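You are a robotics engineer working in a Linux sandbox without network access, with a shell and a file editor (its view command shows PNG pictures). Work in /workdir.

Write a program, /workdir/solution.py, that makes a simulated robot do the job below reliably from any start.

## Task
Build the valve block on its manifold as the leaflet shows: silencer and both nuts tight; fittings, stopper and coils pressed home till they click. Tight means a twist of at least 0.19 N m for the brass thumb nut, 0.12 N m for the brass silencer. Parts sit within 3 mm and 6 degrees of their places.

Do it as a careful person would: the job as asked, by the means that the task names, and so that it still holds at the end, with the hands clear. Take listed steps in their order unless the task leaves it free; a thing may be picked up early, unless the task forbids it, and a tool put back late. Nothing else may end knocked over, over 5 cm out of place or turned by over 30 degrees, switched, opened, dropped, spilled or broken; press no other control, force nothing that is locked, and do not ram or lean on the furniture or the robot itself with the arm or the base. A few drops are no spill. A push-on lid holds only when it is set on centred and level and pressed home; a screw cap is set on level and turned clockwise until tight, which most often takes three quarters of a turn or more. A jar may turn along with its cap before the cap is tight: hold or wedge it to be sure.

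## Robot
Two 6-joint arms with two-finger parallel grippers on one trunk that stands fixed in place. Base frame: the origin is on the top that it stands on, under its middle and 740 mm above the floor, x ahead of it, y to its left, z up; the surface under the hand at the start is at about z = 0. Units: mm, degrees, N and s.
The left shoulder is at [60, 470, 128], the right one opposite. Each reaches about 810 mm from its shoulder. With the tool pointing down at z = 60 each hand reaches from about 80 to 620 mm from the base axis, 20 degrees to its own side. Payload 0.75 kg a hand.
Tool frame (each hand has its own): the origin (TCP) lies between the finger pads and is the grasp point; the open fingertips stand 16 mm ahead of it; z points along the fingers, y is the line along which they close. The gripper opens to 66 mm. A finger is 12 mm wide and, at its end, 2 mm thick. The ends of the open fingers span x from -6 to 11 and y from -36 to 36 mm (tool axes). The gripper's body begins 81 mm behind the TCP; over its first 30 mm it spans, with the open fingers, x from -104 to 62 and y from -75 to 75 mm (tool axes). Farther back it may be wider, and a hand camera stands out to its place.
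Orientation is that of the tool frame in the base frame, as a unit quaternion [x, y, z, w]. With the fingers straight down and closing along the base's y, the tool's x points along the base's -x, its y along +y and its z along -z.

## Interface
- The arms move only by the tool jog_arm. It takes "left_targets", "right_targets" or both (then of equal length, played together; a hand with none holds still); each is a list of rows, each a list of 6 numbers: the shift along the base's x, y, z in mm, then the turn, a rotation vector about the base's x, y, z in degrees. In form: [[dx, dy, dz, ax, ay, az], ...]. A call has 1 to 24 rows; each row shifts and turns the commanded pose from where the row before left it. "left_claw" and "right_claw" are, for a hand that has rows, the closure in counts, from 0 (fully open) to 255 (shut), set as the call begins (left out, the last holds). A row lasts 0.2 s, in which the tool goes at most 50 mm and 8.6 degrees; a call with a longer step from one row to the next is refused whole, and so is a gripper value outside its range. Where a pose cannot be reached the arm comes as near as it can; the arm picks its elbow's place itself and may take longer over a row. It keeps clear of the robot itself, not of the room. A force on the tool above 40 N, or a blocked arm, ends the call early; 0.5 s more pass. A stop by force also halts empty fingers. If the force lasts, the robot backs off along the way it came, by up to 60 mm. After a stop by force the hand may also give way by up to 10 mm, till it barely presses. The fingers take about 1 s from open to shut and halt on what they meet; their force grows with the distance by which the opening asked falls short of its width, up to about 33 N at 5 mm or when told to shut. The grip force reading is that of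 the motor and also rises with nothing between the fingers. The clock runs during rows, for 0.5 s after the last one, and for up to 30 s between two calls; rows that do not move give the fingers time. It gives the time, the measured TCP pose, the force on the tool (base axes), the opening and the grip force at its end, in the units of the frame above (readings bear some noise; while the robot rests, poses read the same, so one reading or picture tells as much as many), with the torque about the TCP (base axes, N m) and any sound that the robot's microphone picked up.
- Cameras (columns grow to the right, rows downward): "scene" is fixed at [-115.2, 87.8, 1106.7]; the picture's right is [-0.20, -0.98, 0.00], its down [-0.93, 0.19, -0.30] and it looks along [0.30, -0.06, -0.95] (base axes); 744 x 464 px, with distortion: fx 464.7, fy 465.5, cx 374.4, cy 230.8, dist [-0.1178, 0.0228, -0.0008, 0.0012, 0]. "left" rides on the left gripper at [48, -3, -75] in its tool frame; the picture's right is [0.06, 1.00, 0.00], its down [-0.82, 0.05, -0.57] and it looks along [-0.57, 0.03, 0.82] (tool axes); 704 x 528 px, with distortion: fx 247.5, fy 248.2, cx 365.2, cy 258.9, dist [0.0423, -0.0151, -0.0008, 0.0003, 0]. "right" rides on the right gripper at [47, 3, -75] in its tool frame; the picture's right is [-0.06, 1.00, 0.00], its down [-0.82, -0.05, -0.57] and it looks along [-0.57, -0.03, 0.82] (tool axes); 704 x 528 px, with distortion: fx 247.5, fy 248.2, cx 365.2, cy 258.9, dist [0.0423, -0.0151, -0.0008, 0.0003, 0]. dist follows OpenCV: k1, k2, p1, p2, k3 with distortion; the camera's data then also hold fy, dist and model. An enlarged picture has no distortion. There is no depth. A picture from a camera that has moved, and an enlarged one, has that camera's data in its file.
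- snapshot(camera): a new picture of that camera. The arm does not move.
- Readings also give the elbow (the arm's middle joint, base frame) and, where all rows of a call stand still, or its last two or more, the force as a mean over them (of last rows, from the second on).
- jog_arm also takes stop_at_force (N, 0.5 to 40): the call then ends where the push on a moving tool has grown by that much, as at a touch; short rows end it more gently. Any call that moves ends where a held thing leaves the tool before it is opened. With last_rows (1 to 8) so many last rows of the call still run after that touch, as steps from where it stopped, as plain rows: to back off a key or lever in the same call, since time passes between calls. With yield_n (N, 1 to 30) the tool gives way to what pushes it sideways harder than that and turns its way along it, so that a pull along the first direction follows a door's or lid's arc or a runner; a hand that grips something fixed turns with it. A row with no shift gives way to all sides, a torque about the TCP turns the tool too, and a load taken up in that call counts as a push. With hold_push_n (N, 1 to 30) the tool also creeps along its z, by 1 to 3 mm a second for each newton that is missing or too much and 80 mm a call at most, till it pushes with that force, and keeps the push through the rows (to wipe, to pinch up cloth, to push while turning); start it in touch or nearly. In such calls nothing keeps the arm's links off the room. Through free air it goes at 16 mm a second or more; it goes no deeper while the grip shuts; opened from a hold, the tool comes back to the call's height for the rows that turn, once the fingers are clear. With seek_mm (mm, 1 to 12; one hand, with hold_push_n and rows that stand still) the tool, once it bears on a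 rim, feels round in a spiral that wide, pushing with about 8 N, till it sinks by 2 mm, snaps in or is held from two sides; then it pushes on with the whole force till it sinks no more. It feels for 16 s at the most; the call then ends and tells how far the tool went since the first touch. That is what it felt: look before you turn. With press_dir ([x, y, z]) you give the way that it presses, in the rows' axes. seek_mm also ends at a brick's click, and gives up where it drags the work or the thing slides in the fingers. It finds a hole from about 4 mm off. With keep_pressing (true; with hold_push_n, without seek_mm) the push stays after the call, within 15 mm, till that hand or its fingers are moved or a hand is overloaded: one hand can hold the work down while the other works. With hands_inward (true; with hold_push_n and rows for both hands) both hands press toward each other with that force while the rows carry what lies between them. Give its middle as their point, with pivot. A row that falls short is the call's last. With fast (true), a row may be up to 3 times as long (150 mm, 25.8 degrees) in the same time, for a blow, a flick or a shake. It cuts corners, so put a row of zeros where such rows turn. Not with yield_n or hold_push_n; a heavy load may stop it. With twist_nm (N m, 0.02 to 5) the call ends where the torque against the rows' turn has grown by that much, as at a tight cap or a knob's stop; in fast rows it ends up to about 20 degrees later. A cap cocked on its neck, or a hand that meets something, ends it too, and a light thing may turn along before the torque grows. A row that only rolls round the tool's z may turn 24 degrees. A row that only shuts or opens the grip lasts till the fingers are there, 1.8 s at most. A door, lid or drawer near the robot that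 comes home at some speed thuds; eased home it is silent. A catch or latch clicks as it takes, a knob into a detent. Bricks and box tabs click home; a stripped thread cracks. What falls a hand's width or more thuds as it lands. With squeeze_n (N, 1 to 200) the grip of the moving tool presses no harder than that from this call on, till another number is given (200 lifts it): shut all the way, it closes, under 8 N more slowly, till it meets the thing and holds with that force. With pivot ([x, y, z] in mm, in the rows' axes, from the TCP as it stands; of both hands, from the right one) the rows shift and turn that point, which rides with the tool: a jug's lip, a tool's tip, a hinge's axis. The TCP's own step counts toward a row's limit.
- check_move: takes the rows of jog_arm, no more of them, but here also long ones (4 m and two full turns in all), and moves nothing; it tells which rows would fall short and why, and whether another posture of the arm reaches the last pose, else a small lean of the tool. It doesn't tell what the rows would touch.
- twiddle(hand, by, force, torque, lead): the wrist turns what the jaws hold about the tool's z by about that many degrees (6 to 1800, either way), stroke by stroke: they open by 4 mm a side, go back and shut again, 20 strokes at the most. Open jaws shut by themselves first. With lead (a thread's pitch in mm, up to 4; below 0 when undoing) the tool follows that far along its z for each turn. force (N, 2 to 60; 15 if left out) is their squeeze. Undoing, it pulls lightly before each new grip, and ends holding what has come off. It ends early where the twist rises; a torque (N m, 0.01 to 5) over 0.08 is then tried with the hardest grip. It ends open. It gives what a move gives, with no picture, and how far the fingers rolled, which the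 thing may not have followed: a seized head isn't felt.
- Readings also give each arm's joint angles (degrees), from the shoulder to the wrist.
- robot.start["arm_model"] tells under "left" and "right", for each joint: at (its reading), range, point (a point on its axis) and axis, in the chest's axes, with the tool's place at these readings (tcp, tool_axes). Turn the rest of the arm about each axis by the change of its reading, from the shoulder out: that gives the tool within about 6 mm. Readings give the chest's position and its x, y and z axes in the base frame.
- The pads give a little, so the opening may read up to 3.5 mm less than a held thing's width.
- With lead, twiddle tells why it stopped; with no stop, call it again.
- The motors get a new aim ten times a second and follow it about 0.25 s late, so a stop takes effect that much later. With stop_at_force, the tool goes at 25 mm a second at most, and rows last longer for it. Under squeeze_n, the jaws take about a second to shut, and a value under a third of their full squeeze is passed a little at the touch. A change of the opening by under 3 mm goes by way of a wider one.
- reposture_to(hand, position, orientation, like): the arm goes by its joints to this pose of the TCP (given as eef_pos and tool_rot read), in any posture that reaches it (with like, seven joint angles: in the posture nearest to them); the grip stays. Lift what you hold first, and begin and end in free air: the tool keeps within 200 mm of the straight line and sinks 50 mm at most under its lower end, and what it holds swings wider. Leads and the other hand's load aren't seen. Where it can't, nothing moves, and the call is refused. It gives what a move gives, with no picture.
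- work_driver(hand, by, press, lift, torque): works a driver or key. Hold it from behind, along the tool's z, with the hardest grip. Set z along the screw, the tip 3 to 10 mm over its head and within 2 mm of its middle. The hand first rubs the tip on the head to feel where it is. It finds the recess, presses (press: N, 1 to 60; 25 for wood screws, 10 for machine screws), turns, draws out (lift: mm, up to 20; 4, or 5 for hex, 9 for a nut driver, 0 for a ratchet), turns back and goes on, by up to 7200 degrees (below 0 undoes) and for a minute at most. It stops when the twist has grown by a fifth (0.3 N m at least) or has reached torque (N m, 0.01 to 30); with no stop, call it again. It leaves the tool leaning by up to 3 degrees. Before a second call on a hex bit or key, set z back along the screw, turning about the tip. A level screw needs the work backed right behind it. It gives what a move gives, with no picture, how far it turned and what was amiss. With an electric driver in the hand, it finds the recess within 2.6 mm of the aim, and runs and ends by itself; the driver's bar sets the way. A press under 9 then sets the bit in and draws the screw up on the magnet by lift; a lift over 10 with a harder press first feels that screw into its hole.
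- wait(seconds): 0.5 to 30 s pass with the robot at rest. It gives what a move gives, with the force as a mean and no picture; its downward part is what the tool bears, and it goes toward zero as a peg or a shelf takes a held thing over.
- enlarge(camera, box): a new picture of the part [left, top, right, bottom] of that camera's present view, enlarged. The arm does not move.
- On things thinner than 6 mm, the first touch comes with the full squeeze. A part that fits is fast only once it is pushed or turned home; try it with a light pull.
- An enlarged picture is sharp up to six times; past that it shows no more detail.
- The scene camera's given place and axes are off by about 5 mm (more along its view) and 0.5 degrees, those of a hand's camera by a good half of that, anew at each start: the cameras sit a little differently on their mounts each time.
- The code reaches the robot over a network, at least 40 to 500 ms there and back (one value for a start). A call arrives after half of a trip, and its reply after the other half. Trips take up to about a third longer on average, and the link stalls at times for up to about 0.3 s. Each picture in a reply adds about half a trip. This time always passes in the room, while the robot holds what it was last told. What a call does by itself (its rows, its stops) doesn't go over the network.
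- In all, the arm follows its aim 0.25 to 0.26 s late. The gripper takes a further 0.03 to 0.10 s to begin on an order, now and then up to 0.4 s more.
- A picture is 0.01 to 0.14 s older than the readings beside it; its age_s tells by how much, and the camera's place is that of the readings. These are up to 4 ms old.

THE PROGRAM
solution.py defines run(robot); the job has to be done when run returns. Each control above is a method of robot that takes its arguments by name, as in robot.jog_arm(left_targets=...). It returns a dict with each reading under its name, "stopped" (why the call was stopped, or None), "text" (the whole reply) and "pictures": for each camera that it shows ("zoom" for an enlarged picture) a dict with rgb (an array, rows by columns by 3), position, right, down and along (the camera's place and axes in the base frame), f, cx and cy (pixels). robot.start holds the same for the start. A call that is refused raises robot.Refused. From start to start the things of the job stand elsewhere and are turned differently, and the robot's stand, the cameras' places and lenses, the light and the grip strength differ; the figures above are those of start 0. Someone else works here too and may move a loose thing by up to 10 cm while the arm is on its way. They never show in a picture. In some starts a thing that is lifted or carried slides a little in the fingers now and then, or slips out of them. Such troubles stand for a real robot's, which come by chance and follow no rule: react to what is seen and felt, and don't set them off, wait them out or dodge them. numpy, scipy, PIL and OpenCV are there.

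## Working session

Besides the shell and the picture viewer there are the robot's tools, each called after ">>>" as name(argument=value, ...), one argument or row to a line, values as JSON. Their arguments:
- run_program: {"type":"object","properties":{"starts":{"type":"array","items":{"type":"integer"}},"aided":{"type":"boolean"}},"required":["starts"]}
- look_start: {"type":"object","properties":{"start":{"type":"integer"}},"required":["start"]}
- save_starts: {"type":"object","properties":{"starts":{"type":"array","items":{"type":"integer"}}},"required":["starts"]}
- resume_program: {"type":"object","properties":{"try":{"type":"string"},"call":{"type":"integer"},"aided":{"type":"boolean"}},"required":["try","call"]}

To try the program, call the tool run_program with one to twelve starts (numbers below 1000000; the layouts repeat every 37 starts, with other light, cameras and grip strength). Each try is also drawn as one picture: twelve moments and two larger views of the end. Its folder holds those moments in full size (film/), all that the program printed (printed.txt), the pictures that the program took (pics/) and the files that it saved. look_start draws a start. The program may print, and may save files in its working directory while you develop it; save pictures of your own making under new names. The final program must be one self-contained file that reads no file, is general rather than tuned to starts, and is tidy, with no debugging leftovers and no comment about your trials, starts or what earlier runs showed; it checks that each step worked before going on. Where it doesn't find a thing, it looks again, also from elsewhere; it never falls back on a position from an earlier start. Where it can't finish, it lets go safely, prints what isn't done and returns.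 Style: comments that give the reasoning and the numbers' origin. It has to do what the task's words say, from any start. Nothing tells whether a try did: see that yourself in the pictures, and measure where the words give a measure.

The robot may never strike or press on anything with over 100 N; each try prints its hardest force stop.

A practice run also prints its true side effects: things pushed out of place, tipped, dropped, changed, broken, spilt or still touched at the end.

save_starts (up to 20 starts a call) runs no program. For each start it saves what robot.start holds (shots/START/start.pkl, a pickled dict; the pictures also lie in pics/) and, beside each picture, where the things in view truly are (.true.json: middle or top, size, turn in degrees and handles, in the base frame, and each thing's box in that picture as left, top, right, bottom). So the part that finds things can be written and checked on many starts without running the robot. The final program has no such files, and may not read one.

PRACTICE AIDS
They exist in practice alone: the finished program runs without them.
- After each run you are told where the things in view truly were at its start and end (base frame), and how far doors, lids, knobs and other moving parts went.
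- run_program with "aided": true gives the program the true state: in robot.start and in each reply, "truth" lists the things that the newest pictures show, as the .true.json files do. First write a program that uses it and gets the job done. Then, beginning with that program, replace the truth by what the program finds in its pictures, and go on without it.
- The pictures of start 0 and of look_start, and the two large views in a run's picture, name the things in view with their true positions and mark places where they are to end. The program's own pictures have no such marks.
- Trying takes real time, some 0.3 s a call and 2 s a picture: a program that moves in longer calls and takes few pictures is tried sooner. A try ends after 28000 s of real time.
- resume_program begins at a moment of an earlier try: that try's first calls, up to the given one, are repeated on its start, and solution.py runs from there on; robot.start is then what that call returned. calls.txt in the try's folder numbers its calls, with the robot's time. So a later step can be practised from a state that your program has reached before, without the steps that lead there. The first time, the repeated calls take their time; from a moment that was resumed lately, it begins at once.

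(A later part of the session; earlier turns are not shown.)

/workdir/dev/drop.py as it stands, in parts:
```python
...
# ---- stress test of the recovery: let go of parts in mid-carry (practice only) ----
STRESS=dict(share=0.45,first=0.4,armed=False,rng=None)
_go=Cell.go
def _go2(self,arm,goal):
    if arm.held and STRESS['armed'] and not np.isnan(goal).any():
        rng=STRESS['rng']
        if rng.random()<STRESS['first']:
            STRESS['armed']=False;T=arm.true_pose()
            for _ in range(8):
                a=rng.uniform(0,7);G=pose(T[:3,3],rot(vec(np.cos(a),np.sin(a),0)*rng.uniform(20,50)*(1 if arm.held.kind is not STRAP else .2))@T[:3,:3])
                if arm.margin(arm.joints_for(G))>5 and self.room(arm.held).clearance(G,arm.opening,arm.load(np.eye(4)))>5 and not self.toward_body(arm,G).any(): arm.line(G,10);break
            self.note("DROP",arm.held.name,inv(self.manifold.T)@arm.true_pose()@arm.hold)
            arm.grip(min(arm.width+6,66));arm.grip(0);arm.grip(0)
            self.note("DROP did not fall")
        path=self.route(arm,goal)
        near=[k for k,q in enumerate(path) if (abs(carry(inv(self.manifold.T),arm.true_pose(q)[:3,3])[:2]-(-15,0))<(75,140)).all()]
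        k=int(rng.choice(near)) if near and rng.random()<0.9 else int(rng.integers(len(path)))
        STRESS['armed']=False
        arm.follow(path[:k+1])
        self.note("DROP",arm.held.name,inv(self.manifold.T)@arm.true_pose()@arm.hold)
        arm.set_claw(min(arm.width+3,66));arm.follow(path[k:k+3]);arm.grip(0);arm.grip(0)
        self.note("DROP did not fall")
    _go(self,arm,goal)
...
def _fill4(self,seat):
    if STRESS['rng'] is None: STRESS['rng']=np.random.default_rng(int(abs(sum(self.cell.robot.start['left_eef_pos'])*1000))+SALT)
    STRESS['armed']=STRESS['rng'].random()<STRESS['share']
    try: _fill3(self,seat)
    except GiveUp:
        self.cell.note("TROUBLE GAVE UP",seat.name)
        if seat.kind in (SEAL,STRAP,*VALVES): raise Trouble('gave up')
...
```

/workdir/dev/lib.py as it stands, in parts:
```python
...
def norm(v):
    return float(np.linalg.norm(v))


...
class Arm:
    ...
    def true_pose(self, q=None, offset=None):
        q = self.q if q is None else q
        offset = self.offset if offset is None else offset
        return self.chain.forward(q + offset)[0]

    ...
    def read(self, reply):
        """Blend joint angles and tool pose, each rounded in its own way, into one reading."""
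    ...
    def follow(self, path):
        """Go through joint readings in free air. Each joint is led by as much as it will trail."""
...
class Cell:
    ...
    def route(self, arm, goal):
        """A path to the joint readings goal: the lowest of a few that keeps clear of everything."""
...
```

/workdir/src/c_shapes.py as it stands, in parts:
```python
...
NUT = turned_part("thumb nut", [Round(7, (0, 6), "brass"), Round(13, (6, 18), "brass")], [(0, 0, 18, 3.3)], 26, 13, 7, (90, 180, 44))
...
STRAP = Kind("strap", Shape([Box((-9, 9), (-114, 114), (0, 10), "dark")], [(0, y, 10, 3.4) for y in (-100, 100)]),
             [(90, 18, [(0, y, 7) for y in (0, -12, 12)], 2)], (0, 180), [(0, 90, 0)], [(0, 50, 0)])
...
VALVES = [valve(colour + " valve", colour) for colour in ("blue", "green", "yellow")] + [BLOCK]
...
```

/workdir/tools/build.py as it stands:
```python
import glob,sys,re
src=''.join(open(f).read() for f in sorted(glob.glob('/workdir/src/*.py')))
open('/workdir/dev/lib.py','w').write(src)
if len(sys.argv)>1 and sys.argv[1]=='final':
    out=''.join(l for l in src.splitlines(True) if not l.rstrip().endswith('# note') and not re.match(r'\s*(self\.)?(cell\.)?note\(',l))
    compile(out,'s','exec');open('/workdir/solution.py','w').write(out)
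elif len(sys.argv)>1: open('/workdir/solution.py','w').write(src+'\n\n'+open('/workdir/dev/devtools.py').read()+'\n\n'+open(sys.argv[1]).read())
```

```bash
cd /workdir; cp -r src bak/src_033; python3 - <<'E'
s=open('dev/drop.py').read()
old=s[s.index("        path=self.route(arm,goal)\n"):s.index("        STRESS['armed']=False\n        arm.follow(path[:k+1])")]
new='''        path=self.route(arm,goal)
        p0=arm.true_pose()[:3,3];want=rng.uniform(60,170)
        k=int(np.argmin([abs(norm((arm.true_pose(q)[:3,3]-p0)[:2])-want) for q in path]))
'''
s=s.replace(old,new)
s=s.replace("STRESS=dict(share=0.45,first=0.4","STRESS=dict(share=0.7,first=0.4")
s=s.replace("rng.uniform(20,50)","rng.uniform(5,35)")
s=s.replace("STRESS['armed']=STRESS['rng'].random()<STRESS['share']","STRESS['armed']=STRESS['rng'].random()<STRESS['share'] and seat.kind in (*VALVES,STRAP,NUT)")
s=s.replace("SALT=2","SALT=3")
open('dev/drop2.py','w').write(s)
E
grep -n "VALVES" src/c_shapes.py; python3 tools/build.py dev/drop2.py; cat src/c_shapes.py | sed -n 120,227p
```

```text
207:VALVES = [valve(colour + " valve", colour) for colour in ("blue", "green", "yellow")] + [BLOCK]
        """The pose, turned by R, that rests on z = 0 with its middle over the origin."""
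        return pose((*-(R @ self.middle)[:2], -(self.corners @ R[2]).min()), R)

    def edges(self, eye, spacing):
        """Points and directions of the edges that an eye sees, all in the shape's own frame."""
        found = [edge for solid in self.solids for edge in solid.edges(eye, spacing)]
        found += [ring_edge(r, z, spacing * 0.7, x, y) for x, y, z, r in self.circles]
        points, directions = (np.vstack(part) for part in zip(*found))
        seen = ~np.any([solid.hides(points, eye, -0.2) for solid in self.solids], 0)
        return points[seen], directions[seen]


# The manifold's frame has its origin on the top face, in the middle of the rows of ports.
DECK = 26.0  # height of that face over the table
STATIONS = (63.0, 21.0, -21.0, -63.0)  # y of the four valves, from the left
FRONT = -48.0  # x of the holes for silencer, fittings and stopper
EXHAUST = 102.0  # y of the silencer's hole
POSTS = ((-12.0, 100.0), (-12.0, -100.0))
STEM = 16.0  # x of a valve's stem
MANIFOLD_FACE = Shape([Box((-66, 36), (-118, 118), (-DECK, 0))],
                      [(x, y, 0, 3.25) for x in (-9, 0, 9) for y in STATIONS]
                      + [(FRONT, y, 0, 4.05) for y in STATIONS] + [(FRONT, EXHAUST, 0, 5.1)], 6.0)
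MANIFOLD_TOP = Box((-62, 32), (-114, 114), (-0.1, 0))
MANIFOLD_PINS = Shape([Round(2.5, (0, 15), x=x, y=y) for x in (-20, 20) for y in STATIONS]
                      + [Round(r, z, x=x, y=y) for x, y in POSTS for r, z in ((7, (0, 36)), (2.9, (36, 59.5)))], spacing=3.0)
MANIFOLD_TABS = [Box((-27, -3), y, (-DECK, 8 - DECK)) for y in ((118, 138), (-138, -118))]
MANIFOLD = Shape(MANIFOLD_FACE.solids + MANIFOLD_PINS.solids + MANIFOLD_TABS, MANIFOLD_FACE.circles, 3.0)
MANIFOLD_MARKS = Shape(MANIFOLD_FACE.solids + MANIFOLD_PINS.solids, MANIFOLD_FACE.circles)
MAST_FOOT = Shape([Round(52, (0, 54)), Round(42, (54, 108))], spacing=8.0)
MAST = Shape([Round(24, (0, 900))], spacing=12.0)
MAST_POSE = pose((0, 0, 95), rot(EY * -18))
ARM_BASE = Shape([Round(106, (0, 12)), Round(80, (12, 160))], spacing=8.0)
# The leaflet is an A3 sheet on a stand that leans back by 30 degrees; its frame is on the table.
LEAFLET = Shape([Box((-1, 0), (-210, 210), (0, 297))], spacing=100.0)
LEAFLET_LEAN = pose((0, 0, 7), rot(EY * 30))
STAND = Shape([Box((-8, 12), (-219, 219), (-6, 307))], spacing=10.0)
STAND_FOOT = Shape([Box((0, 175), (-219, 219), (0, 12))], spacing=12.0)


class Kind:
    """A kind of part.

    grips lists how fingers can take it: the heading of the closing axis, the width across that,
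    the spots that the pads may lie on, and the lowest height for the fingertips.
    turns are the turns about its upright axis that leave it the same; tumbles are the other ways
    in which it can come to rest, as turns from upright; tipped are turns from which it falls upright,
    well short of its balance (70 degrees for a seal, 61 for the strap).
    """

    def __init__(self, name, shape, grips, turns, tumbles=(), tipped=()):
        self.name, self.shape, self.grips, self.turns = name, shape, grips, turns
        self.round = len(turns) > 2
        self.spins = np.array([pose(R=rot(EZ * turn)) for turn in turns])
        self.rests = [shape.resting(rot(turn)) for turn in [(0, 0, 0), *tumbles]]
        self.tipped = [shape.resting(rot(turn)) for turn in tipped]


def valve(name, colour):
    # It is 56 by 22 by 28, but the body's edges are rounded and so show 0.2 mm further in.
    # The white one has no stem, and where its bare metal base lies uppermost that looks white too.
    blank = colour == "white"
    solids = [Box((-27.9, 27.9), (-10.9, 10.9), (0, 10), colour if blank else None), Box((-27.8, 27.8), (-10.8, 10.8), (10, 27.8), colour)]
    stem = [] if blank else [Round(4.5, (27.8, 44.5), x=STEM), Round(4.5, (44.5, 46), None, 3.2, STEM)]
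    grips = [(0, 22, [(x, 0, 21) for x in (0, -12, 12)], 12), (90, 56, [(0, 0, 21)], 12)]
    tumbles = [(90, 0, 0), (0, 90, 0)] + ([(-90, 0, 0), (0, -90, 0), (0, 203, 0)] if stem else [(180, 0, 0)])
    return Kind(name, Shape(solids + stem, [(x, 0, 0, 3.25) for x in (-20, 20)]), grips, (0,) if stem else (0, 180), tumbles)


def turned_part(name, solids, circles, width, height, lowest, tilts=(90, 180)):
    return Kind(name, Shape(solids, circles, 3.0), [(0, width, [(0, 0, height)], lowest)], range(0, 360, 15),
                [(0, tilt, 0) for tilt in tilts])


SILENCER = turned_part("silencer", [Round(4.9, (0, 8), "brass"), Round(11.8, (8, 22), "brass"),
                                    Round(10, (22, 42), "bronze", 8), Round(8, (42, 44), "bronze", 6)], (), 23.6, 17, 11, (100, 180))
FITTING = turned_part("fitting", [Round(3.9, (0, 10)), Round(7.5, (10, 16)), Round(7.5, (16, 32), "blue")],
                      [(0, 0, 32, 2.9)], 15, 23, 17)
STOPPER = turned_part("stopper", [Round(3.9, (0, 10), "red"), Round(7.5, (10, 26), "red"), Round(7.5, (26, 28), "red", 5.7)],
                      (), 15, 18, 11.5)
NUT = turned_part("thumb nut", [Round(7, (0, 6), "brass"), Round(13, (6, 18), "brass")], [(0, 0, 18, 3.3)], 26, 13, 7, (90, 180, 44))
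COIL = turned_part("coil", [Round(11, (0, 23.7), "black"), Round(4, (23.7, 25.3), "red")], [(0, 0, 0, 4.7)], 22, 12, 4)
SEAL = Kind("seal", Shape([Box((-27.9, 27.9), (-10.9, 10.9), (0, 8), "orange")], [(x, 0, 8, 3.1) for x in (-20, -9, 0, 9, 20)]),
            [(0, 22, [(x, 0, 5.5) for x in (0, -10, 10, -18, 18)], 1.5), (90, 56, [(0, 0, 5.5)], 1.5)], (0, 180), [(90, 0, 0)], [(45, 0, 0)])
STRAP = Kind("strap", Shape([Box((-9, 9), (-114, 114), (0, 10), "dark")], [(0, y, 10, 3.4) for y in (-100, 100)]),
             [(90, 18, [(0, y, 7) for y in (0, -12, 12)], 2)], (0, 180), [(0, 90, 0)], [(0, 50, 0)])
RACK = Kind("rack", Shape([Box((-18, 18), (-94, 94), (0, 16), "dark")], [(0, y, 16, 4.2) for y in range(-76, 77, 38)]), [], (0, 180))
BLOCK = valve("blanking block", "white")
VALVES = [valve(colour + " valve", colour) for colour in ("blue", "green", "yellow")] + [BLOCK]


def finger(side):
    """A finger's hull at zero opening: x from, x to, inner and outer y, for four heights z."""
    levels = ((TIP, -5, 7, 0, 2), (0, -11, 13, 1.3, 8.5), (-45, -31, 30, 5, 27), (-73, -33, 27, 6, 28))
    return Solid([(x, side * y, z) for z, x0, x1, y0, y1 in levels for x in (x0, x1) for y in (y0, y1)])


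FINGERS = {side: finger(side) for side in (-1, 1)}
# The rest of the hand, with 5 mm to spare all round.
HAND_BODY = (Box((-45, 36), (-82, 82), (-107, -67)),  # the rail of the fingers
             Box((25, 68), (-17, 17), (-99, -66)),  # the hand's camera
             Box((-122, -35), (-37, 37), (-145, -86)),  # the bracket opposite
             Box((-47, 45), (-45, 45), (-235, -100)))  # the wrist
HAND_CORNERS = np.vstack([box.corners for box in HAND_BODY])
LINK = Round(50, (-40, 340))  # generous for the upper arm and the forearm


def fingers_at(T, opening):
    return [(FINGERS[side], T @ pose((0, side * opening / 2, 0))) for side in FINGERS]
```

>>> run_program(
  starts=[300,301,302,303,304,305,306,307,308,309,310,311],
  aided=true,
)

```text
start 300: the program ran to its end; ended at 1386 s after 800 calls; force stops 0; side effects: none; picture: runs/033_start300/film.png
truly, at the start (base frame, mm): orange seal plate middle [184.0, 88.0, 4.0], turned 114.0 degrees; orange seal plate middle [88.0, 336.0, 4.0], turned 10.0 degrees; orange seal plate middle [170.0, -17.0, 4.0], turned 145.0 degrees; orange seal plate middle [188.0, 226.0, 4.0], turned -17.0 degrees; blue valve middle [312.0, 189.0, 23.0], turned -52.0 degrees; green valve middle [410.0, 6.0, 23.0], turned -25.0 degrees; yellow valve middle [81.0, 41.0, 23.0], turned 1.0 degrees; white blanking block middle [311.0, 276.0, 14.0], turned 64.0 degrees; clamping strap middle [463.0, 367.0, 5.0], turned -111.0 degrees; black coil middle [288.0, -260.0, 13.0], turned 152.0 degrees; black coil middle [102.0, -327.0, 13.0], turned -58.0 degrees; black coil middle [403.0, -248.0, 13.0], turned 92.0 degrees; brass thumb nut middle [440.0, -134.0, 9.0], turned -141.0 degrees; brass thumb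 nut middle [318.0, -510.0, 9.0], turned -167.0 degrees; blue air fitting middle [192.0, -174.0, 16.0], turned -167.0 degrees; blue air fitting middle [359.0, -281.0, 16.0], turned 169.0 degrees
truly, at the end (base frame, mm): orange seal plate middle [311.0, -49.0, 30.0], turned 90.0 degrees; orange seal plate middle [311.0, -133.0, 30.0], turned -90.0 degrees; orange seal plate middle [311.0, -7.0, 30.0], turned 90.0 degrees; orange seal plate middle [311.0, -91.0, 30.0], turned -90.0 degrees; blue valve middle [311.0, -7.0, 57.0], turned -90.0 degrees; green valve middle [311.0, -49.0, 57.0], turned -90.0 degrees; yellow valve middle [311.0, -91.0, 57.0], turned -90.0 degrees; white blanking block middle [311.0, -133.0, 48.0], turned 90.0 degrees; clamping strap middle [298.0, -69.0, 67.0], turned 90.0 degrees; black coil middle [327.0, -49.0, 75.0], turned 106.0 degrees; black coil middle [327.0, -91.0, 75.0], turned -134.0 degrees; black coil middle [327.0, -8.0, 75.0], turned -133.0 degrees; brass thumb nut middle [299.0, -170.0, 87.0], turned 176.0 degrees; brass thumb nut middle [299.0, 30.0, 87.0], turned -93.0 degrees; blue air fitting middle [263.0, -49.0, 32.0], turned -153.0 degrees; blue air fitting middle [263.0, -7.0, 32.0], turned -120.0 degrees
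The valve block is built.

start 301: the program ran to its end; ended at 1541 s after 852 calls; force stops 0; side effects: none; picture: runs/033_start301/film.png
truly, at the start (base frame, mm): orange seal plate middle [371.0, 115.0, 4.0], turned 173.0 degrees; orange seal plate middle [218.0, -30.0, 4.0], turned -178.0 degrees; orange seal plate middle [132.0, 261.0, 4.0], turned -147.0 degrees; orange seal plate middle [368.0, 327.0, 4.0], turned 91.0 degrees; blue valve middle [291.0, 197.0, 23.0], turned 68.0 degrees; green valve middle [638.0, 156.0, 23.0], turned 55.0 degrees; yellow valve middle [175.0, 57.0, 23.0], turned -5.0 degrees; white blanking block middle [259.0, 279.0, 14.0], turned -144.0 degrees; clamping strap middle [490.0, 157.0, 5.0], turned 91.0 degrees; black coil middle [242.0, -226.0, 13.0], turned -50.0 degrees; black coil middle [396.0, -302.0, 13.0], turned -118.0 degrees; black coil middle [121.0, -246.0, 13.0], turned 16.0 degrees; brass thumb nut middle [477.0, -181.0, 9.0], turned 73.0 degrees; brass thumb nut middle [495.0, -284.0, 9.0], turned -118.0 degrees; blue air fitting middle [219.0, -160.0, 16.0], turned -129.0 degrees; blue air fitting middle [362.0, -406.0, 16.0], turned 61.0 degrees
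truly, at the end (base frame, mm): orange seal plate middle [361.0, -183.0, 30.0], turned -89.0 degrees; orange seal plate middle [361.0, -57.0, 30.0], turned 90.0 degrees; orange seal plate middle [361.0, -141.0, 30.0], turned 90.0 degrees; orange seal plate middle [362.0, -99.0, 30.0], turned -90.0 degrees; blue valve middle [361.0, -57.0, 57.0], turned -89.0 degrees; green valve middle [361.0, -99.0, 57.0], turned -90.0 degrees; yellow valve middle [361.0, -141.0, 57.0], turned -90.0 degrees; white blanking block middle [361.0, -183.0, 48.0], turned -90.0 degrees; clamping strap middle [349.0, -120.0, 67.0], turned 90.0 degrees; black coil middle [377.0, -99.0, 75.0], turned -94.0 degrees; black coil middle [377.0, -141.0, 75.0], turned -103.0 degrees; black coil middle [377.0, -57.0, 75.0], turned 108.0 degrees; brass thumb nut middle [349.0, -220.0, 87.0], turned -55.0 degrees; brass thumb nut middle [349.0, -20.0, 87.0], turned -116.0 degrees; blue air fitting middle [313.0, -141.0, 32.0], turned -144.0 degrees; blue air fitting middle [313.0, -99.0, 32.0], turned 93.0 degrees
The valve block is built.

start 302: the program ran to its end; ended at 1257 s after 760 calls; force stops 0; side effects: none; picture: runs/033_start302/film.png
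truly, at the start (base frame, mm): orange seal plate middle [203.0, 65.0, 4.0], turned -38.0 degrees; orange seal plate middle [198.0, 279.0, 4.0], turned -158.0 degrees; orange seal plate middle [291.0, 301.0, 4.0], turned 9.0 degrees; orange seal plate middle [282.0, 181.0, 4.0], turned 24.0 degrees; blue valve middle [377.0, 140.0, 23.0], turned -131.0 degrees; green valve middle [170.0, -63.0, 23.0], turned -155.0 degrees; yellow valve middle [221.0, 401.0, 23.0], turned -29.0 degrees; white blanking block middle [382.0, -79.0, 14.0], turned 119.0 degrees; clamping strap middle [383.0, 376.0, 5.0], turned -176.0 degrees; black coil middle [370.0, -216.0, 13.0], turned -116.0 degrees; black coil middle [399.0, -145.0, 13.0], turned 148.0 degrees; brass thumb nut middle [444.0, 52.0, 9.0], turned 168.0 degrees; brass thumb nut middle [482.0, -376.0, 9.0], turned 66.0 degrees; blue air fitting middle [112.0, -21.0, 16.0], turned -14.0 degrees; blue air fitting middle [351.0, -256.0, 16.0], turned -109.0 degrees; blue air fitting middle [284.0, -303.0, 16.0], turned -163.0 degrees
truly, at the end (base frame, mm): orange seal plate middle [311.0, -41.0, 30.0], turned -90.0 degrees; orange seal plate middle [311.0, 1.0, 30.0], turned -90.0 degrees; orange seal plate middle [311.0, -83.0, 30.0], turned -90.0 degrees; orange seal plate middle [311.0, 43.0, 30.0], turned 91.0 degrees; blue valve middle [311.0, 43.0, 57.0], turned -90.0 degrees; green valve middle [311.0, 1.0, 57.0], turned -90.0 degrees; yellow valve middle [311.0, -41.0, 57.0], turned -90.0 degrees; white blanking block middle [107.0, -211.0, 11.0], turned 90.0 degrees; clamping strap middle [383.0, 376.0, 5.0], turned -176.0 degrees; black coil middle [370.0, -216.0, 13.0], turned -116.0 degrees; black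 coil middle [399.0, -145.0, 13.0], turned 148.0 degrees; black coil middle [165.0, -310.0, 13.0], turned 86.0 degrees; brass thumb nut middle [444.0, 52.0, 9.0], turned 168.0 degrees; brass thumb nut middle [482.0, -376.0, 9.0], turned 66.0 degrees; blue air fitting middle [263.0, -41.0, 32.0], turned -80.0 degrees; blue air fitting middle [263.0, 43.0, 32.0], turned -65.0 degrees
Stopped: gave up.
Not done: blanking block, strap, left nut, right nut, coil 1, coil 2, coil 3.

start 303: the program ran to its end; ended at 1001 s after 625 calls; force stops 0; side effects: none; picture: runs/033_start303/film.png
truly, at the start (base frame, mm): orange seal plate middle [127.0, 280.0, 4.0], turned -59.0 degrees; orange seal plate middle [228.0, 378.0, 4.0], turned -142.0 degrees; orange seal plate middle [328.0, 9.0, 4.0], turned -54.0 degrees; orange seal plate middle [49.0, 182.0, 4.0], turned 63.0 degrees; blue valve middle [284.0, 255.0, 23.0], turned -78.0 degrees; green valve middle [130.0, 78.0, 23.0], turned -110.0 degrees; yellow valve middle [274.0, 461.0, 23.0], turned 141.0 degrees; white blanking block middle [265.0, 171.0, 14.0], turned -100.0 degrees; clamping strap middle [394.0, 70.0, 5.0], turned -94.0 degrees; black coil middle [69.0, -61.0, 13.0], turned -45.0 degrees; black coil middle [66.0, -323.0, 13.0], turned -4.0 degrees; black coil middle [305.0, -361.0, 13.0], turned -143.0 degrees; brass thumb nut middle [175.0, -1.0, 9.0], turned 170.0 degrees; brass thumb nut middle [536.0, -235.0, 9.0], turned -88.0 degrees; blue air fitting middle [452.0, -202.0, 16.0], turned 58.0 degrees; blue air fitting middle [363.0, -195.0, 16.0], turned 63.0 degrees
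truly, at the end (base frame, mm): orange seal plate middle [261.0, -41.0, 30.0], turned 90.0 degrees; orange seal plate middle [261.0, 43.0, 30.0], turned -90.0 degrees; orange seal plate middle [261.0, -83.0, 30.0], turned -89.0 degrees; blue valve middle [261.0, 43.0, 57.0], turned -90.0 degrees; green valve middle [261.0, 1.0, 57.0], turned -90.0 degrees; yellow valve middle [261.0, -41.0, 57.0], turned -90.0 degrees; white blanking block middle [252.0, 138.0, 11.0], turned 115.0 degrees; clamping strap middle [394.0, 70.0, 5.0], turned -94.0 degrees; black coil middle [69.0, -61.0, 13.0], turned -45.0 degrees; black coil middle [305.0, -361.0, 13.0], turned -143.0 degrees; brass thumb nut middle [175.0, -1.0, 9.0], turned 170.0 degrees; brass thumb nut middle [536.0, -235.0, 9.0], turned -88.0 degrees; blue air fitting middle [213.0, -41.0, 32.0], turned -124.0 degrees; blue air fitting middle [213.0, 43.0, 32.0], turned 96.0 degrees; blue air fitting middle [213.0, 1.0, 32.0], turned -152.0 degrees; red stopper middle [213.0, -83.0, 30.0], turned -158.0 degrees
Stopped: gave up.
Not done: blanking block, strap, left nut, right nut, coil 1, coil 2, coil 3.

start 304: the program ran to its end; ended at 1270 s after 760 calls; force stops 0; side effects: none; picture: runs/033_start304/film.png
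truly, at the start (base frame, mm): orange seal plate middle [381.0, 405.0, 4.0], turned 114.0 degrees; orange seal plate middle [280.0, 341.0, 4.0], turned -137.0 degrees; orange seal plate middle [249.0, 211.0, 4.0], turned 17.0 degrees; orange seal plate middle [486.0, 372.0, 4.0], turned -26.0 degrees; blue valve middle [178.0, 35.0, 23.0], turned 68.0 degrees; green valve middle [196.0, 217.0, 23.0], turned 171.0 degrees; yellow valve middle [419.0, 56.0, 23.0], turned 106.0 degrees; white blanking block middle [437.0, -48.0, 14.0], turned 132.0 degrees; clamping strap middle [398.0, 217.0, 5.0], turned -96.0 degrees; black coil middle [231.0, 121.0, 13.0], turned -168.0 degrees; black coil middle [404.0, -109.0, 13.0], turned -61.0 degrees; black coil middle [347.0, -161.0, 13.0], turned -136.0 degrees; brass thumb nut middle [357.0, -377.0, 9.0], turned -32.0 degrees; brass thumb nut middle [290.0, -177.0, 9.0], turned 80.0 degrees; blue air fitting middle [370.0, -289.0, 16.0], turned -41.0 degrees; blue air fitting middle [416.0, 9.0, 16.0], turned -85.0 degrees
truly, at the end (base frame, mm): orange seal plate middle [311.0, 9.0, 30.0], turned 90.0 degrees; orange seal plate middle [311.0, 51.0, 30.0], turned -90.0 degrees; orange seal plate middle [311.0, 93.0, 30.0], turned 90.0 degrees; orange seal plate middle [311.0, -33.0, 30.0], turned -90.0 degrees; blue valve middle [311.0, 93.0, 57.0], turned -90.0 degrees; green valve middle [311.0, 51.0, 57.0], turned -90.0 degrees; yellow valve middle [311.0, 9.0, 57.0], turned -91.0 degrees; white blanking block middle [311.0, -33.0, 48.0], turned 90.0 degrees; clamping strap middle [299.0, 31.0, 67.0], turned -90.0 degrees; black coil middle [327.0, 93.0, 75.0], turned -1.0 degrees; black coil middle [327.0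, 51.0, 75.0], turned -105.0 degrees; black coil middle [327.0, 9.0, 75.0], turned -165.0 degrees; brass thumb nut middle [299.0, -70.0, 87.0], turned 14.0 degrees; brass thumb nut middle [299.0, 130.0, 87.0], turned -129.0 degrees; blue air fitting middle [263.0, 9.0, 32.0], turned 7.0 degrees; blue air fitting middle [263.0, 93.0, 32.0], turned -114.0 degrees
The valve block is built.

start 305: the program ran to its end; ended at 1793 s after 1073 calls; force stops 0; side effects: none; picture: runs/033_start305/film.png
truly, at the start (base frame, mm): orange seal plate middle [444.0, 246.0, 4.0], turned -94.0 degrees; orange seal plate middle [394.0, 318.0, 4.0], turned 87.0 degrees; orange seal plate middle [114.0, 73.0, 4.0], turned -13.0 degrees; orange seal plate middle [199.0, -24.0, 4.0], turned 102.0 degrees; blue valve middle [501.0, -130.0, 23.0], turned 15.0 degrees; green valve middle [479.0, -22.0, 23.0], turned -161.0 degrees; yellow valve middle [258.0, 105.0, 23.0], turned 15.0 degrees; white blanking block middle [386.0, 168.0, 14.0], turned -154.0 degrees; clamping strap middle [238.0, 329.0, 5.0], turned -26.0 degrees; black coil middle [198.0, -439.0, 13.0], turned 18.0 degrees; black coil middle [248.0, -221.0, 13.0], turned 135.0 degrees; black coil middle [403.0, -294.0, 13.0], turned 3.0 degrees; brass thumb nut middle [492.0, -302.0, 9.0], turned -64.0 degrees; brass thumb nut middle [446.0, -192.0, 9.0], turned 112.0 degrees; blue air fitting middle [340.0, -306.0, 16.0], turned -149.0 degrees; blue air fitting middle [608.0, -313.0, 16.0], turned -82.0 degrees
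truly, at the end (base frame, mm): orange seal plate middle [361.0, -183.0, 30.0], turned 90.0 degrees; orange seal plate middle [361.0, -141.0, 30.0], turned -89.0 degrees; orange seal plate middle [361.0, -99.0, 30.0], turned -90.0 degrees; orange seal plate middle [361.0, -57.0, 30.0], turned 90.0 degrees; blue valve middle [361.0, -57.0, 57.0], turned -90.0 degrees; green valve middle [361.0, -99.0, 57.0], turned -90.0 degrees; yellow valve middle [361.0, -141.0, 57.0], turned -89.0 degrees; white blanking block middle [361.0, -183.0, 48.0], turned -90.0 degrees; clamping strap middle [348.0, -121.0, 67.0], turned -90.0 degrees; black coil middle [377.0, -141.0, 75.0], turned 3.0 degrees; black coil middle [377.0, -57.0, 75.0], turned -106.0 degrees; black coil middle [377.0, -99.0, 75.0], turned 18.0 degrees; brass thumb nut middle [349.0, -220.0, 87.0], turned -15.0 degrees; brass thumb nut middle [349.0, -20.0, 87.0], turned -165.0 degrees; blue air fitting middle [313.0, -57.0, 32.0], turned -105.0 degrees; blue air fitting middle [313.0, -141.0, 32.0], turned 126.0 degrees
The valve block is built.

start 306: the program ran to its end; ended at 1342 s after 800 calls; force stops 0; side effects: none; picture: runs/033_start306/film.png
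truly, at the start (base frame, mm): orange seal plate middle [166.0, 8.0, 4.0], turned -22.0 degrees; orange seal plate middle [221.0, 312.0, 4.0], turned 79.0 degrees; orange seal plate middle [161.0, 130.0, 4.0], turned -85.0 degrees; orange seal plate middle [508.0, 245.0, 4.0], turned 48.0 degrees; blue valve middle [219.0, 417.0, 23.0], turned -2.0 degrees; green valve middle [182.0, 213.0, 23.0], turned -63.0 degrees; yellow valve middle [407.0, 29.0, 23.0], turned 8.0 degrees; white blanking block middle [243.0, 140.0, 14.0], turned -18.0 degrees; clamping strap middle [310.0, 367.0, 5.0], turned -101.0 degrees; black coil middle [386.0, -315.0, 13.0], turned 23.0 degrees; black coil middle [111.0, -302.0, 13.0], turned -41.0 degrees; black coil middle [296.0, -266.0, 13.0], turned -24.0 degrees; brass thumb nut middle [443.0, -447.0, 9.0], turned -177.0 degrees; brass thumb nut middle [389.0, -233.0, 9.0], turned -12.0 degrees; blue air fitting middle [366.0, -73.0, 16.0], turned 136.0 degrees; blue air fitting middle [379.0, -416.0, 16.0], turned -16.0 degrees
truly, at the end (base frame, mm): orange seal plate middle [311.0, -7.0, 30.0], turned -90.0 degrees; orange seal plate middle [311.0, -49.0, 30.0], turned 90.0 degrees; orange seal plate middle [311.0, -133.0, 30.0], turned 90.0 degrees; blue valve middle [311.0, -7.0, 57.0], turned -90.0 degrees; green valve middle [311.0, -49.0, 57.0], turned -90.0 degrees; yellow valve middle [311.0, -91.0, 57.0], turned -90.0 degrees; white blanking block middle [311.0, -133.0, 48.0], turned 90.0 degrees; clamping strap middle [299.0, -70.0, 67.0], turned -90.0 degrees; black coil middle [327.0, -49.0, 75.0], turned 39.0 degrees; black coil middle [327.0, -91.0, 75.0], turned -116.0 degrees; black coil middle [327.0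, -7.0, 75.0], turned 96.0 degrees; brass thumb nut middle [299.0, 30.0, 87.0], turned -117.0 degrees; brass thumb nut middle [299.0, -170.0, 87.0], turned -94.0 degrees; blue air fitting middle [263.0, -91.0, 32.0], turned -178.0 degrees; blue air fitting middle [263.0, -7.0, 32.0], turned 56.0 degrees; blue air fitting middle [263.0, -49.0, 32.0], turned 29.0 degrees
The valve block is built.

start 307: the program ran to its end; ended at 1198 s after 814 calls; force stops 0; side effects: none; picture: runs/033_start307/film.png
truly, at the start (base frame, mm): orange seal plate middle [256.0, -49.0, 4.0], turned 154.0 degrees; orange seal plate middle [246.0, 38.0, 4.0], turned -128.0 degrees; orange seal plate middle [485.0, -44.0, 4.0], turned -84.0 degrees; orange seal plate middle [214.0, 352.0, 4.0], turned -106.0 degrees; blue valve middle [392.0, 335.0, 23.0], turned 126.0 degrees; green valve middle [221.0, 430.0, 23.0], turned 175.0 degrees; yellow valve middle [496.0, 269.0, 23.0], turned -162.0 degrees; white blanking block middle [179.0, 270.0, 14.0], turned -11.0 degrees; clamping strap middle [343.0, 181.0, 5.0], turned 41.0 degrees; black coil middle [455.0, -188.0, 13.0], turned -109.0 degrees; black coil middle [122.0, -102.0, 13.0], turned 131.0 degrees; black coil middle [517.0, -273.0, 13.0], turned -166.0 degrees; brass thumb nut middle [219.0, -317.0, 9.0], turned -81.0 degrees; brass thumb nut middle [192.0, -75.0, 9.0], turned 54.0 degrees; blue air fitting middle [383.0, -204.0, 16.0], turned -90.0 degrees; blue air fitting middle [394.0, -316.0, 16.0], turned 179.0 degrees
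truly, at the end (base frame, mm): orange seal plate middle [361.0, -41.0, 30.0], turned 90.0 degrees; orange seal plate middle [361.0, 1.0, 30.0], turned -90.0 degrees; orange seal plate middle [361.0, -83.0, 30.0], turned 90.0 degrees; orange seal plate middle [361.0, 43.0, 30.0], turned -90.0 degrees; blue valve middle [361.0, 43.0, 57.0], turned -90.0 degrees; green valve middle [361.0, 1.0, 57.0], turned -90.0 degrees; yellow valve middle [361.0, -41.0, 57.0], turned -90.0 degrees; white blanking block middle [361.0, -83.0, 48.0], turned 90.0 degrees; clamping strap middle [348.0, -21.0, 67.0], turned -90.0 degrees; black coil middle [377.0, 1.0, 75.0], turned -105.0 degrees; black coil middle [377.0, 43.0, 75.0], turned -151.0 degrees; black coil middle [377.0, -41.0, 75.0], turned 32.0 degrees; brass thumb nut middle [349.0, -120.0, 87.0], turned 33.0 degrees; brass thumb nut middle [349.0, 80.0, 87.0], turned 40.0 degrees; blue air fitting middle [313.0, 43.0, 32.0], turned -79.0 degrees; blue air fitting middle [313.0, 1.0, 32.0], turned -126.0 degrees
The valve block is built.

start 308: the program ran to its end; ended at 802 s after 706 calls; force stops 0; side effects: none; picture: runs/033_start308/film.png
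truly, at the start (base frame, mm): orange seal plate middle [337.0, 32.0, 4.0], turned 153.0 degrees; orange seal plate middle [234.0, 458.0, 4.0], turned -98.0 degrees; orange seal plate middle [268.0, 274.0, 4.0], turned -111.0 degrees; orange seal plate middle [68.0, 80.0, 4.0], turned -139.0 degrees; blue valve middle [179.0, 276.0, 23.0], turned 29.0 degrees; green valve middle [12.0, 274.0, 23.0], turned -150.0 degrees; yellow valve middle [181.0, 378.0, 23.0], turned -116.0 degrees; white blanking block middle [94.0, -39.0, 14.0], turned -45.0 degrees; clamping strap middle [358.0, 243.0, 5.0], turned -91.0 degrees; black coil middle [303.0, -173.0, 13.0], turned -166.0 degrees; black coil middle [108.0, -150.0, 13.0], turned -3.0 degrees; black coil middle [241.0, -308.0, 13.0], turned 129.0 degrees; brass thumb nut middle [415.0, -3.0, 9.0], turned 127.0 degrees; brass thumb nut middle [9.0, -246.0, 9.0], turned 102.0 degrees; blue air fitting middle [315.0, -438.0, 16.0], turned 42.0 degrees; blue air fitting middle [174.0, -425.0, 16.0], turned 172.0 degrees
truly, at the end (base frame, mm): orange seal plate middle [261.0, -41.0, 30.0], turned -90.0 degrees; orange seal plate middle [261.0, 1.0, 30.0], turned -90.0 degrees; orange seal plate middle [261.0, 43.0, 30.0], turned -90.0 degrees; orange seal plate middle [261.0, -83.0, 30.0], turned -90.0 degrees; blue valve middle [261.0, 43.0, 57.0], turned -90.0 degrees; green valve middle [261.0, 1.0, 57.0], turned -90.0 degrees; yellow valve middle [261.0, -41.0, 57.0], turned -90.0 degrees; white blanking block middle [377.0, -85.0, 14.0], turned -180.0 degrees; clamping strap middle [358.0, 243.0, 5.0], turned -91.0 degrees; black coil middle [303.0, -173.0, 13.0], turned -166.0 degrees; black coil middle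 [108.0, -150.0, 13.0], turned -3.0 degrees; black coil middle [241.0, -308.0, 13.0], turned 129.0 degrees; brass thumb nut middle [415.0, -3.0, 9.0], turned 127.0 degrees; brass thumb nut middle [9.0, -246.0, 9.0], turned 102.0 degrees; blue air fitting middle [213.0, 1.0, 32.0], turned 116.0 degrees; blue air fitting middle [213.0, -41.0, 32.0], turned 173.0 degrees
Stopped: gave up.
Not done: blanking block, strap, left nut, right nut, coil 1, coil 2, coil 3.

start 309: the program ran to its end; ended at 1298 s after 716 calls; force stops 0; side effects: none; picture: runs/033_start309/film.png
truly, at the start (base frame, mm): orange seal plate middle [150.0, 58.0, 4.0], turned 159.0 degrees; orange seal plate middle [314.0, 307.0, 4.0], turned 38.0 degrees; orange seal plate middle [175.0, 255.0, 4.0], turned 171.0 degrees; orange seal plate middle [393.0, 461.0, 4.0], turned -30.0 degrees; blue valve middle [325.0, 420.0, 23.0], turned -137.0 degrees; green valve middle [371.0, 202.0, 23.0], turned -14.0 degrees; yellow valve middle [414.0, 307.0, 23.0], turned -88.0 degrees; white blanking block middle [437.0, 236.0, 14.0], turned 175.0 degrees; clamping strap middle [476.0, 236.0, 5.0], turned -91.0 degrees; black coil middle [360.0, -227.0, 13.0], turned 2.0 degrees; black coil middle [240.0, -5.0, 13.0], turned -96.0 degrees; black coil middle [561.0, -237.0, 13.0], turned -19.0 degrees; brass thumb nut middle [449.0, 26.0, 9.0], turned 58.0 degrees; brass thumb nut middle [418.0, -292.0, 9.0], turned -153.0 degrees; blue air fitting middle [225.0, -171.0, 16.0], turned -165.0 degrees; blue air fitting middle [481.0, -330.0, 16.0], turned -84.0 degrees
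truly, at the end (base frame, mm): orange seal plate middle [361.0, 1.0, 30.0], turned -90.0 degrees; orange seal plate middle [361.0, 43.0, 30.0], turned 90.0 degrees; orange seal plate middle [361.0, -83.0, 30.0], turned -90.0 degrees; orange seal plate middle [361.0, -41.0, 30.0], turned -90.0 degrees; blue valve middle [360.0, 43.0, 57.0], turned -89.0 degrees; green valve middle [360.0, 1.0, 57.0], turned -91.0 degrees; yellow valve middle [361.0, -41.0, 57.0], turned -90.0 degrees; white blanking block middle [361.0, -83.0, 48.0], turned -90.0 degrees; clamping strap middle [348.0, -19.0, 67.0], turned -90.0 degrees; black coil middle [376.0, 1.0, 75.0], turned -44.0 degrees; black coil middle [376.0, 44.0, 75.0], turned -51.0 degrees; black coil middle [377.0, -41.0, 75.0], turned -95.0 degrees; brass thumb nut middle [349.0, 80.0, 87.0], turned 59.0 degrees; brass thumb nut middle [349.0, -120.0, 87.0], turned -166.0 degrees; blue air fitting middle [313.0, 1.0, 32.0], turned 180.0 degrees; blue air fitting middle [313.0, 43.0, 32.0], turned -9.0 degrees
The valve block is built.

start 310: the program ran to its end; ended at 1458 s after 896 calls; force stops 0; side effects: none; picture: runs/033_start310/film.png
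truly, at the start (base frame, mm): orange seal plate middle [289.0, 251.0, 4.0], turned 26.0 degrees; orange seal plate middle [-35.0, 160.0, 4.0], turned -10.0 degrees; orange seal plate middle [176.0, 320.0, 4.0], turned -89.0 degrees; blue valve middle [89.0, 142.0, 23.0], turned -19.0 degrees; green valve middle [184.0, 419.0, 23.0], turned -33.0 degrees; yellow valve middle [277.0, 477.0, 23.0], turned 179.0 degrees; white blanking block middle [288.0, 326.0, 14.0], turned 145.0 degrees; clamping strap middle [364.0, 258.0, 5.0], turned 101.0 degrees; black coil middle [154.0, 153.0, 13.0], turned -125.0 degrees; black coil middle [6.0, -93.0, 13.0], turned -171.0 degrees; black coil middle [357.0, -95.0, 13.0], turned -35.0 degrees; brass thumb nut middle [341.0, -330.0, 9.0], turned -88.0 degrees; brass thumb nut middle [336.0, 17.0, 9.0], turned -31.0 degrees; blue air fitting middle [158.0, 201.0, 16.0], turned -23.0 degrees; blue air fitting middle [234.0, -144.0, 16.0], turned -85.0 degrees; blue air fitting middle [355.0, -277.0, 16.0], turned -1.0 degrees
truly, at the end (base frame, mm): orange seal plate middle [261.0, 59.0, 30.0], turned 90.0 degrees; orange seal plate middle [261.0, 17.0, 30.0], turned -90.0 degrees; orange seal plate middle [261.0, 101.0, 30.0], turned 90.0 degrees; orange seal plate middle [261.0, 143.0, 30.0], turned -90.0 degrees; blue valve middle [261.0, 143.0, 57.0], turned -90.0 degrees; green valve middle [261.0, 101.0, 57.0], turned -89.0 degrees; yellow valve middle [261.0, 59.0, 57.0], turned -91.0 degrees; white blanking block middle [261.0, 17.0, 48.0], turned 90.0 degrees; clamping strap middle [249.0, 81.0, 67.0], turned 90.0 degrees; black coil middle [277.0, 143.0, 75.0], turned -123.0 degrees; black coil middle [277.0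, 59.0, 75.0], turned 68.0 degrees; black coil middle [277.0, 101.0, 75.0], turned 25.0 degrees; brass thumb nut middle [249.0, 180.0, 87.0], turned -43.0 degrees; brass thumb nut middle [249.0, -20.0, 87.0], turned 147.0 degrees; blue air fitting middle [213.0, 143.0, 32.0], turned -39.0 degrees; blue air fitting middle [213.0, 101.0, 32.0], turned -77.0 degrees
The valve block is built.

start 311: the program ran to its end; ended at 1385 s after 803 calls; force stops 0; side effects: none; picture: runs/033_start311/film.png
truly, at the start (base frame, mm): orange seal plate middle [202.0, 18.0, 4.0], turned -104.0 degrees; orange seal plate middle [403.0, 289.0, 4.0], turned 111.0 degrees; orange seal plate middle [500.0, 258.0, 4.0], turned -22.0 degrees; orange seal plate middle [209.0, 292.0, 4.0], turned -133.0 degrees; blue valve middle [244.0, 419.0, 23.0], turned 80.0 degrees; green valve middle [404.0, 162.0, 23.0], turned -46.0 degrees; yellow valve middle [329.0, 162.0, 23.0], turned 173.0 degrees; white blanking block middle [454.0, 87.0, 14.0], turned 159.0 degrees; clamping strap middle [400.0, 424.0, 5.0], turned -150.0 degrees; black coil middle [221.0, -137.0, 13.0], turned 158.0 degrees; black coil middle [473.0, -73.0, 13.0], turned -33.0 degrees; black coil middle [268.0, 23.0, 13.0], turned -88.0 degrees; brass thumb nut middle [474.0, -143.0, 9.0], turned -11.0 degrees; brass thumb nut middle [563.0, -303.0, 9.0], turned 155.0 degrees; blue air fitting middle [376.0, -253.0, 16.0], turned 166.0 degrees; blue air fitting middle [488.0, -200.0, 16.0], turned 162.0 degrees
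truly, at the end (base frame, mm): orange seal plate middle [361.0, -41.0, 30.0], turned -90.0 degrees; orange seal plate middle [361.0, 1.0, 30.0], turned 90.0 degrees; orange seal plate middle [361.0, -83.0, 30.0], turned -90.0 degrees; orange seal plate middle [361.0, 43.0, 30.0], turned -90.0 degrees; blue valve middle [361.0, 43.0, 57.0], turned -89.0 degrees; green valve middle [361.0, 1.0, 57.0], turned -90.0 degrees; yellow valve middle [361.0, -41.0, 57.0], turned -90.0 degrees; white blanking block middle [361.0, -83.0, 48.0], turned -90.0 degrees; clamping strap middle [348.0, -20.0, 67.0], turned 90.0 degrees; black coil middle [377.0, 1.0, 75.0], turned 99.0 degrees; black coil middle [377.0, -41.0, 75.0], turned -93.0 degrees; black coil middle [377.0, 43.0, 75.0], turned -103.0 degrees; brass thumb nut middle [349.0, 80.0, 87.0], turned 36.0 degrees; brass thumb nut middle [349.0, -120.0, 87.0], turned -175.0 degrees; blue air fitting middle [313.0, 43.0, 32.0], turned -149.0 degrees; blue air fitting middle [313.0, -41.0, 32.0], turned -171.0 degrees
The valve block is built.
```

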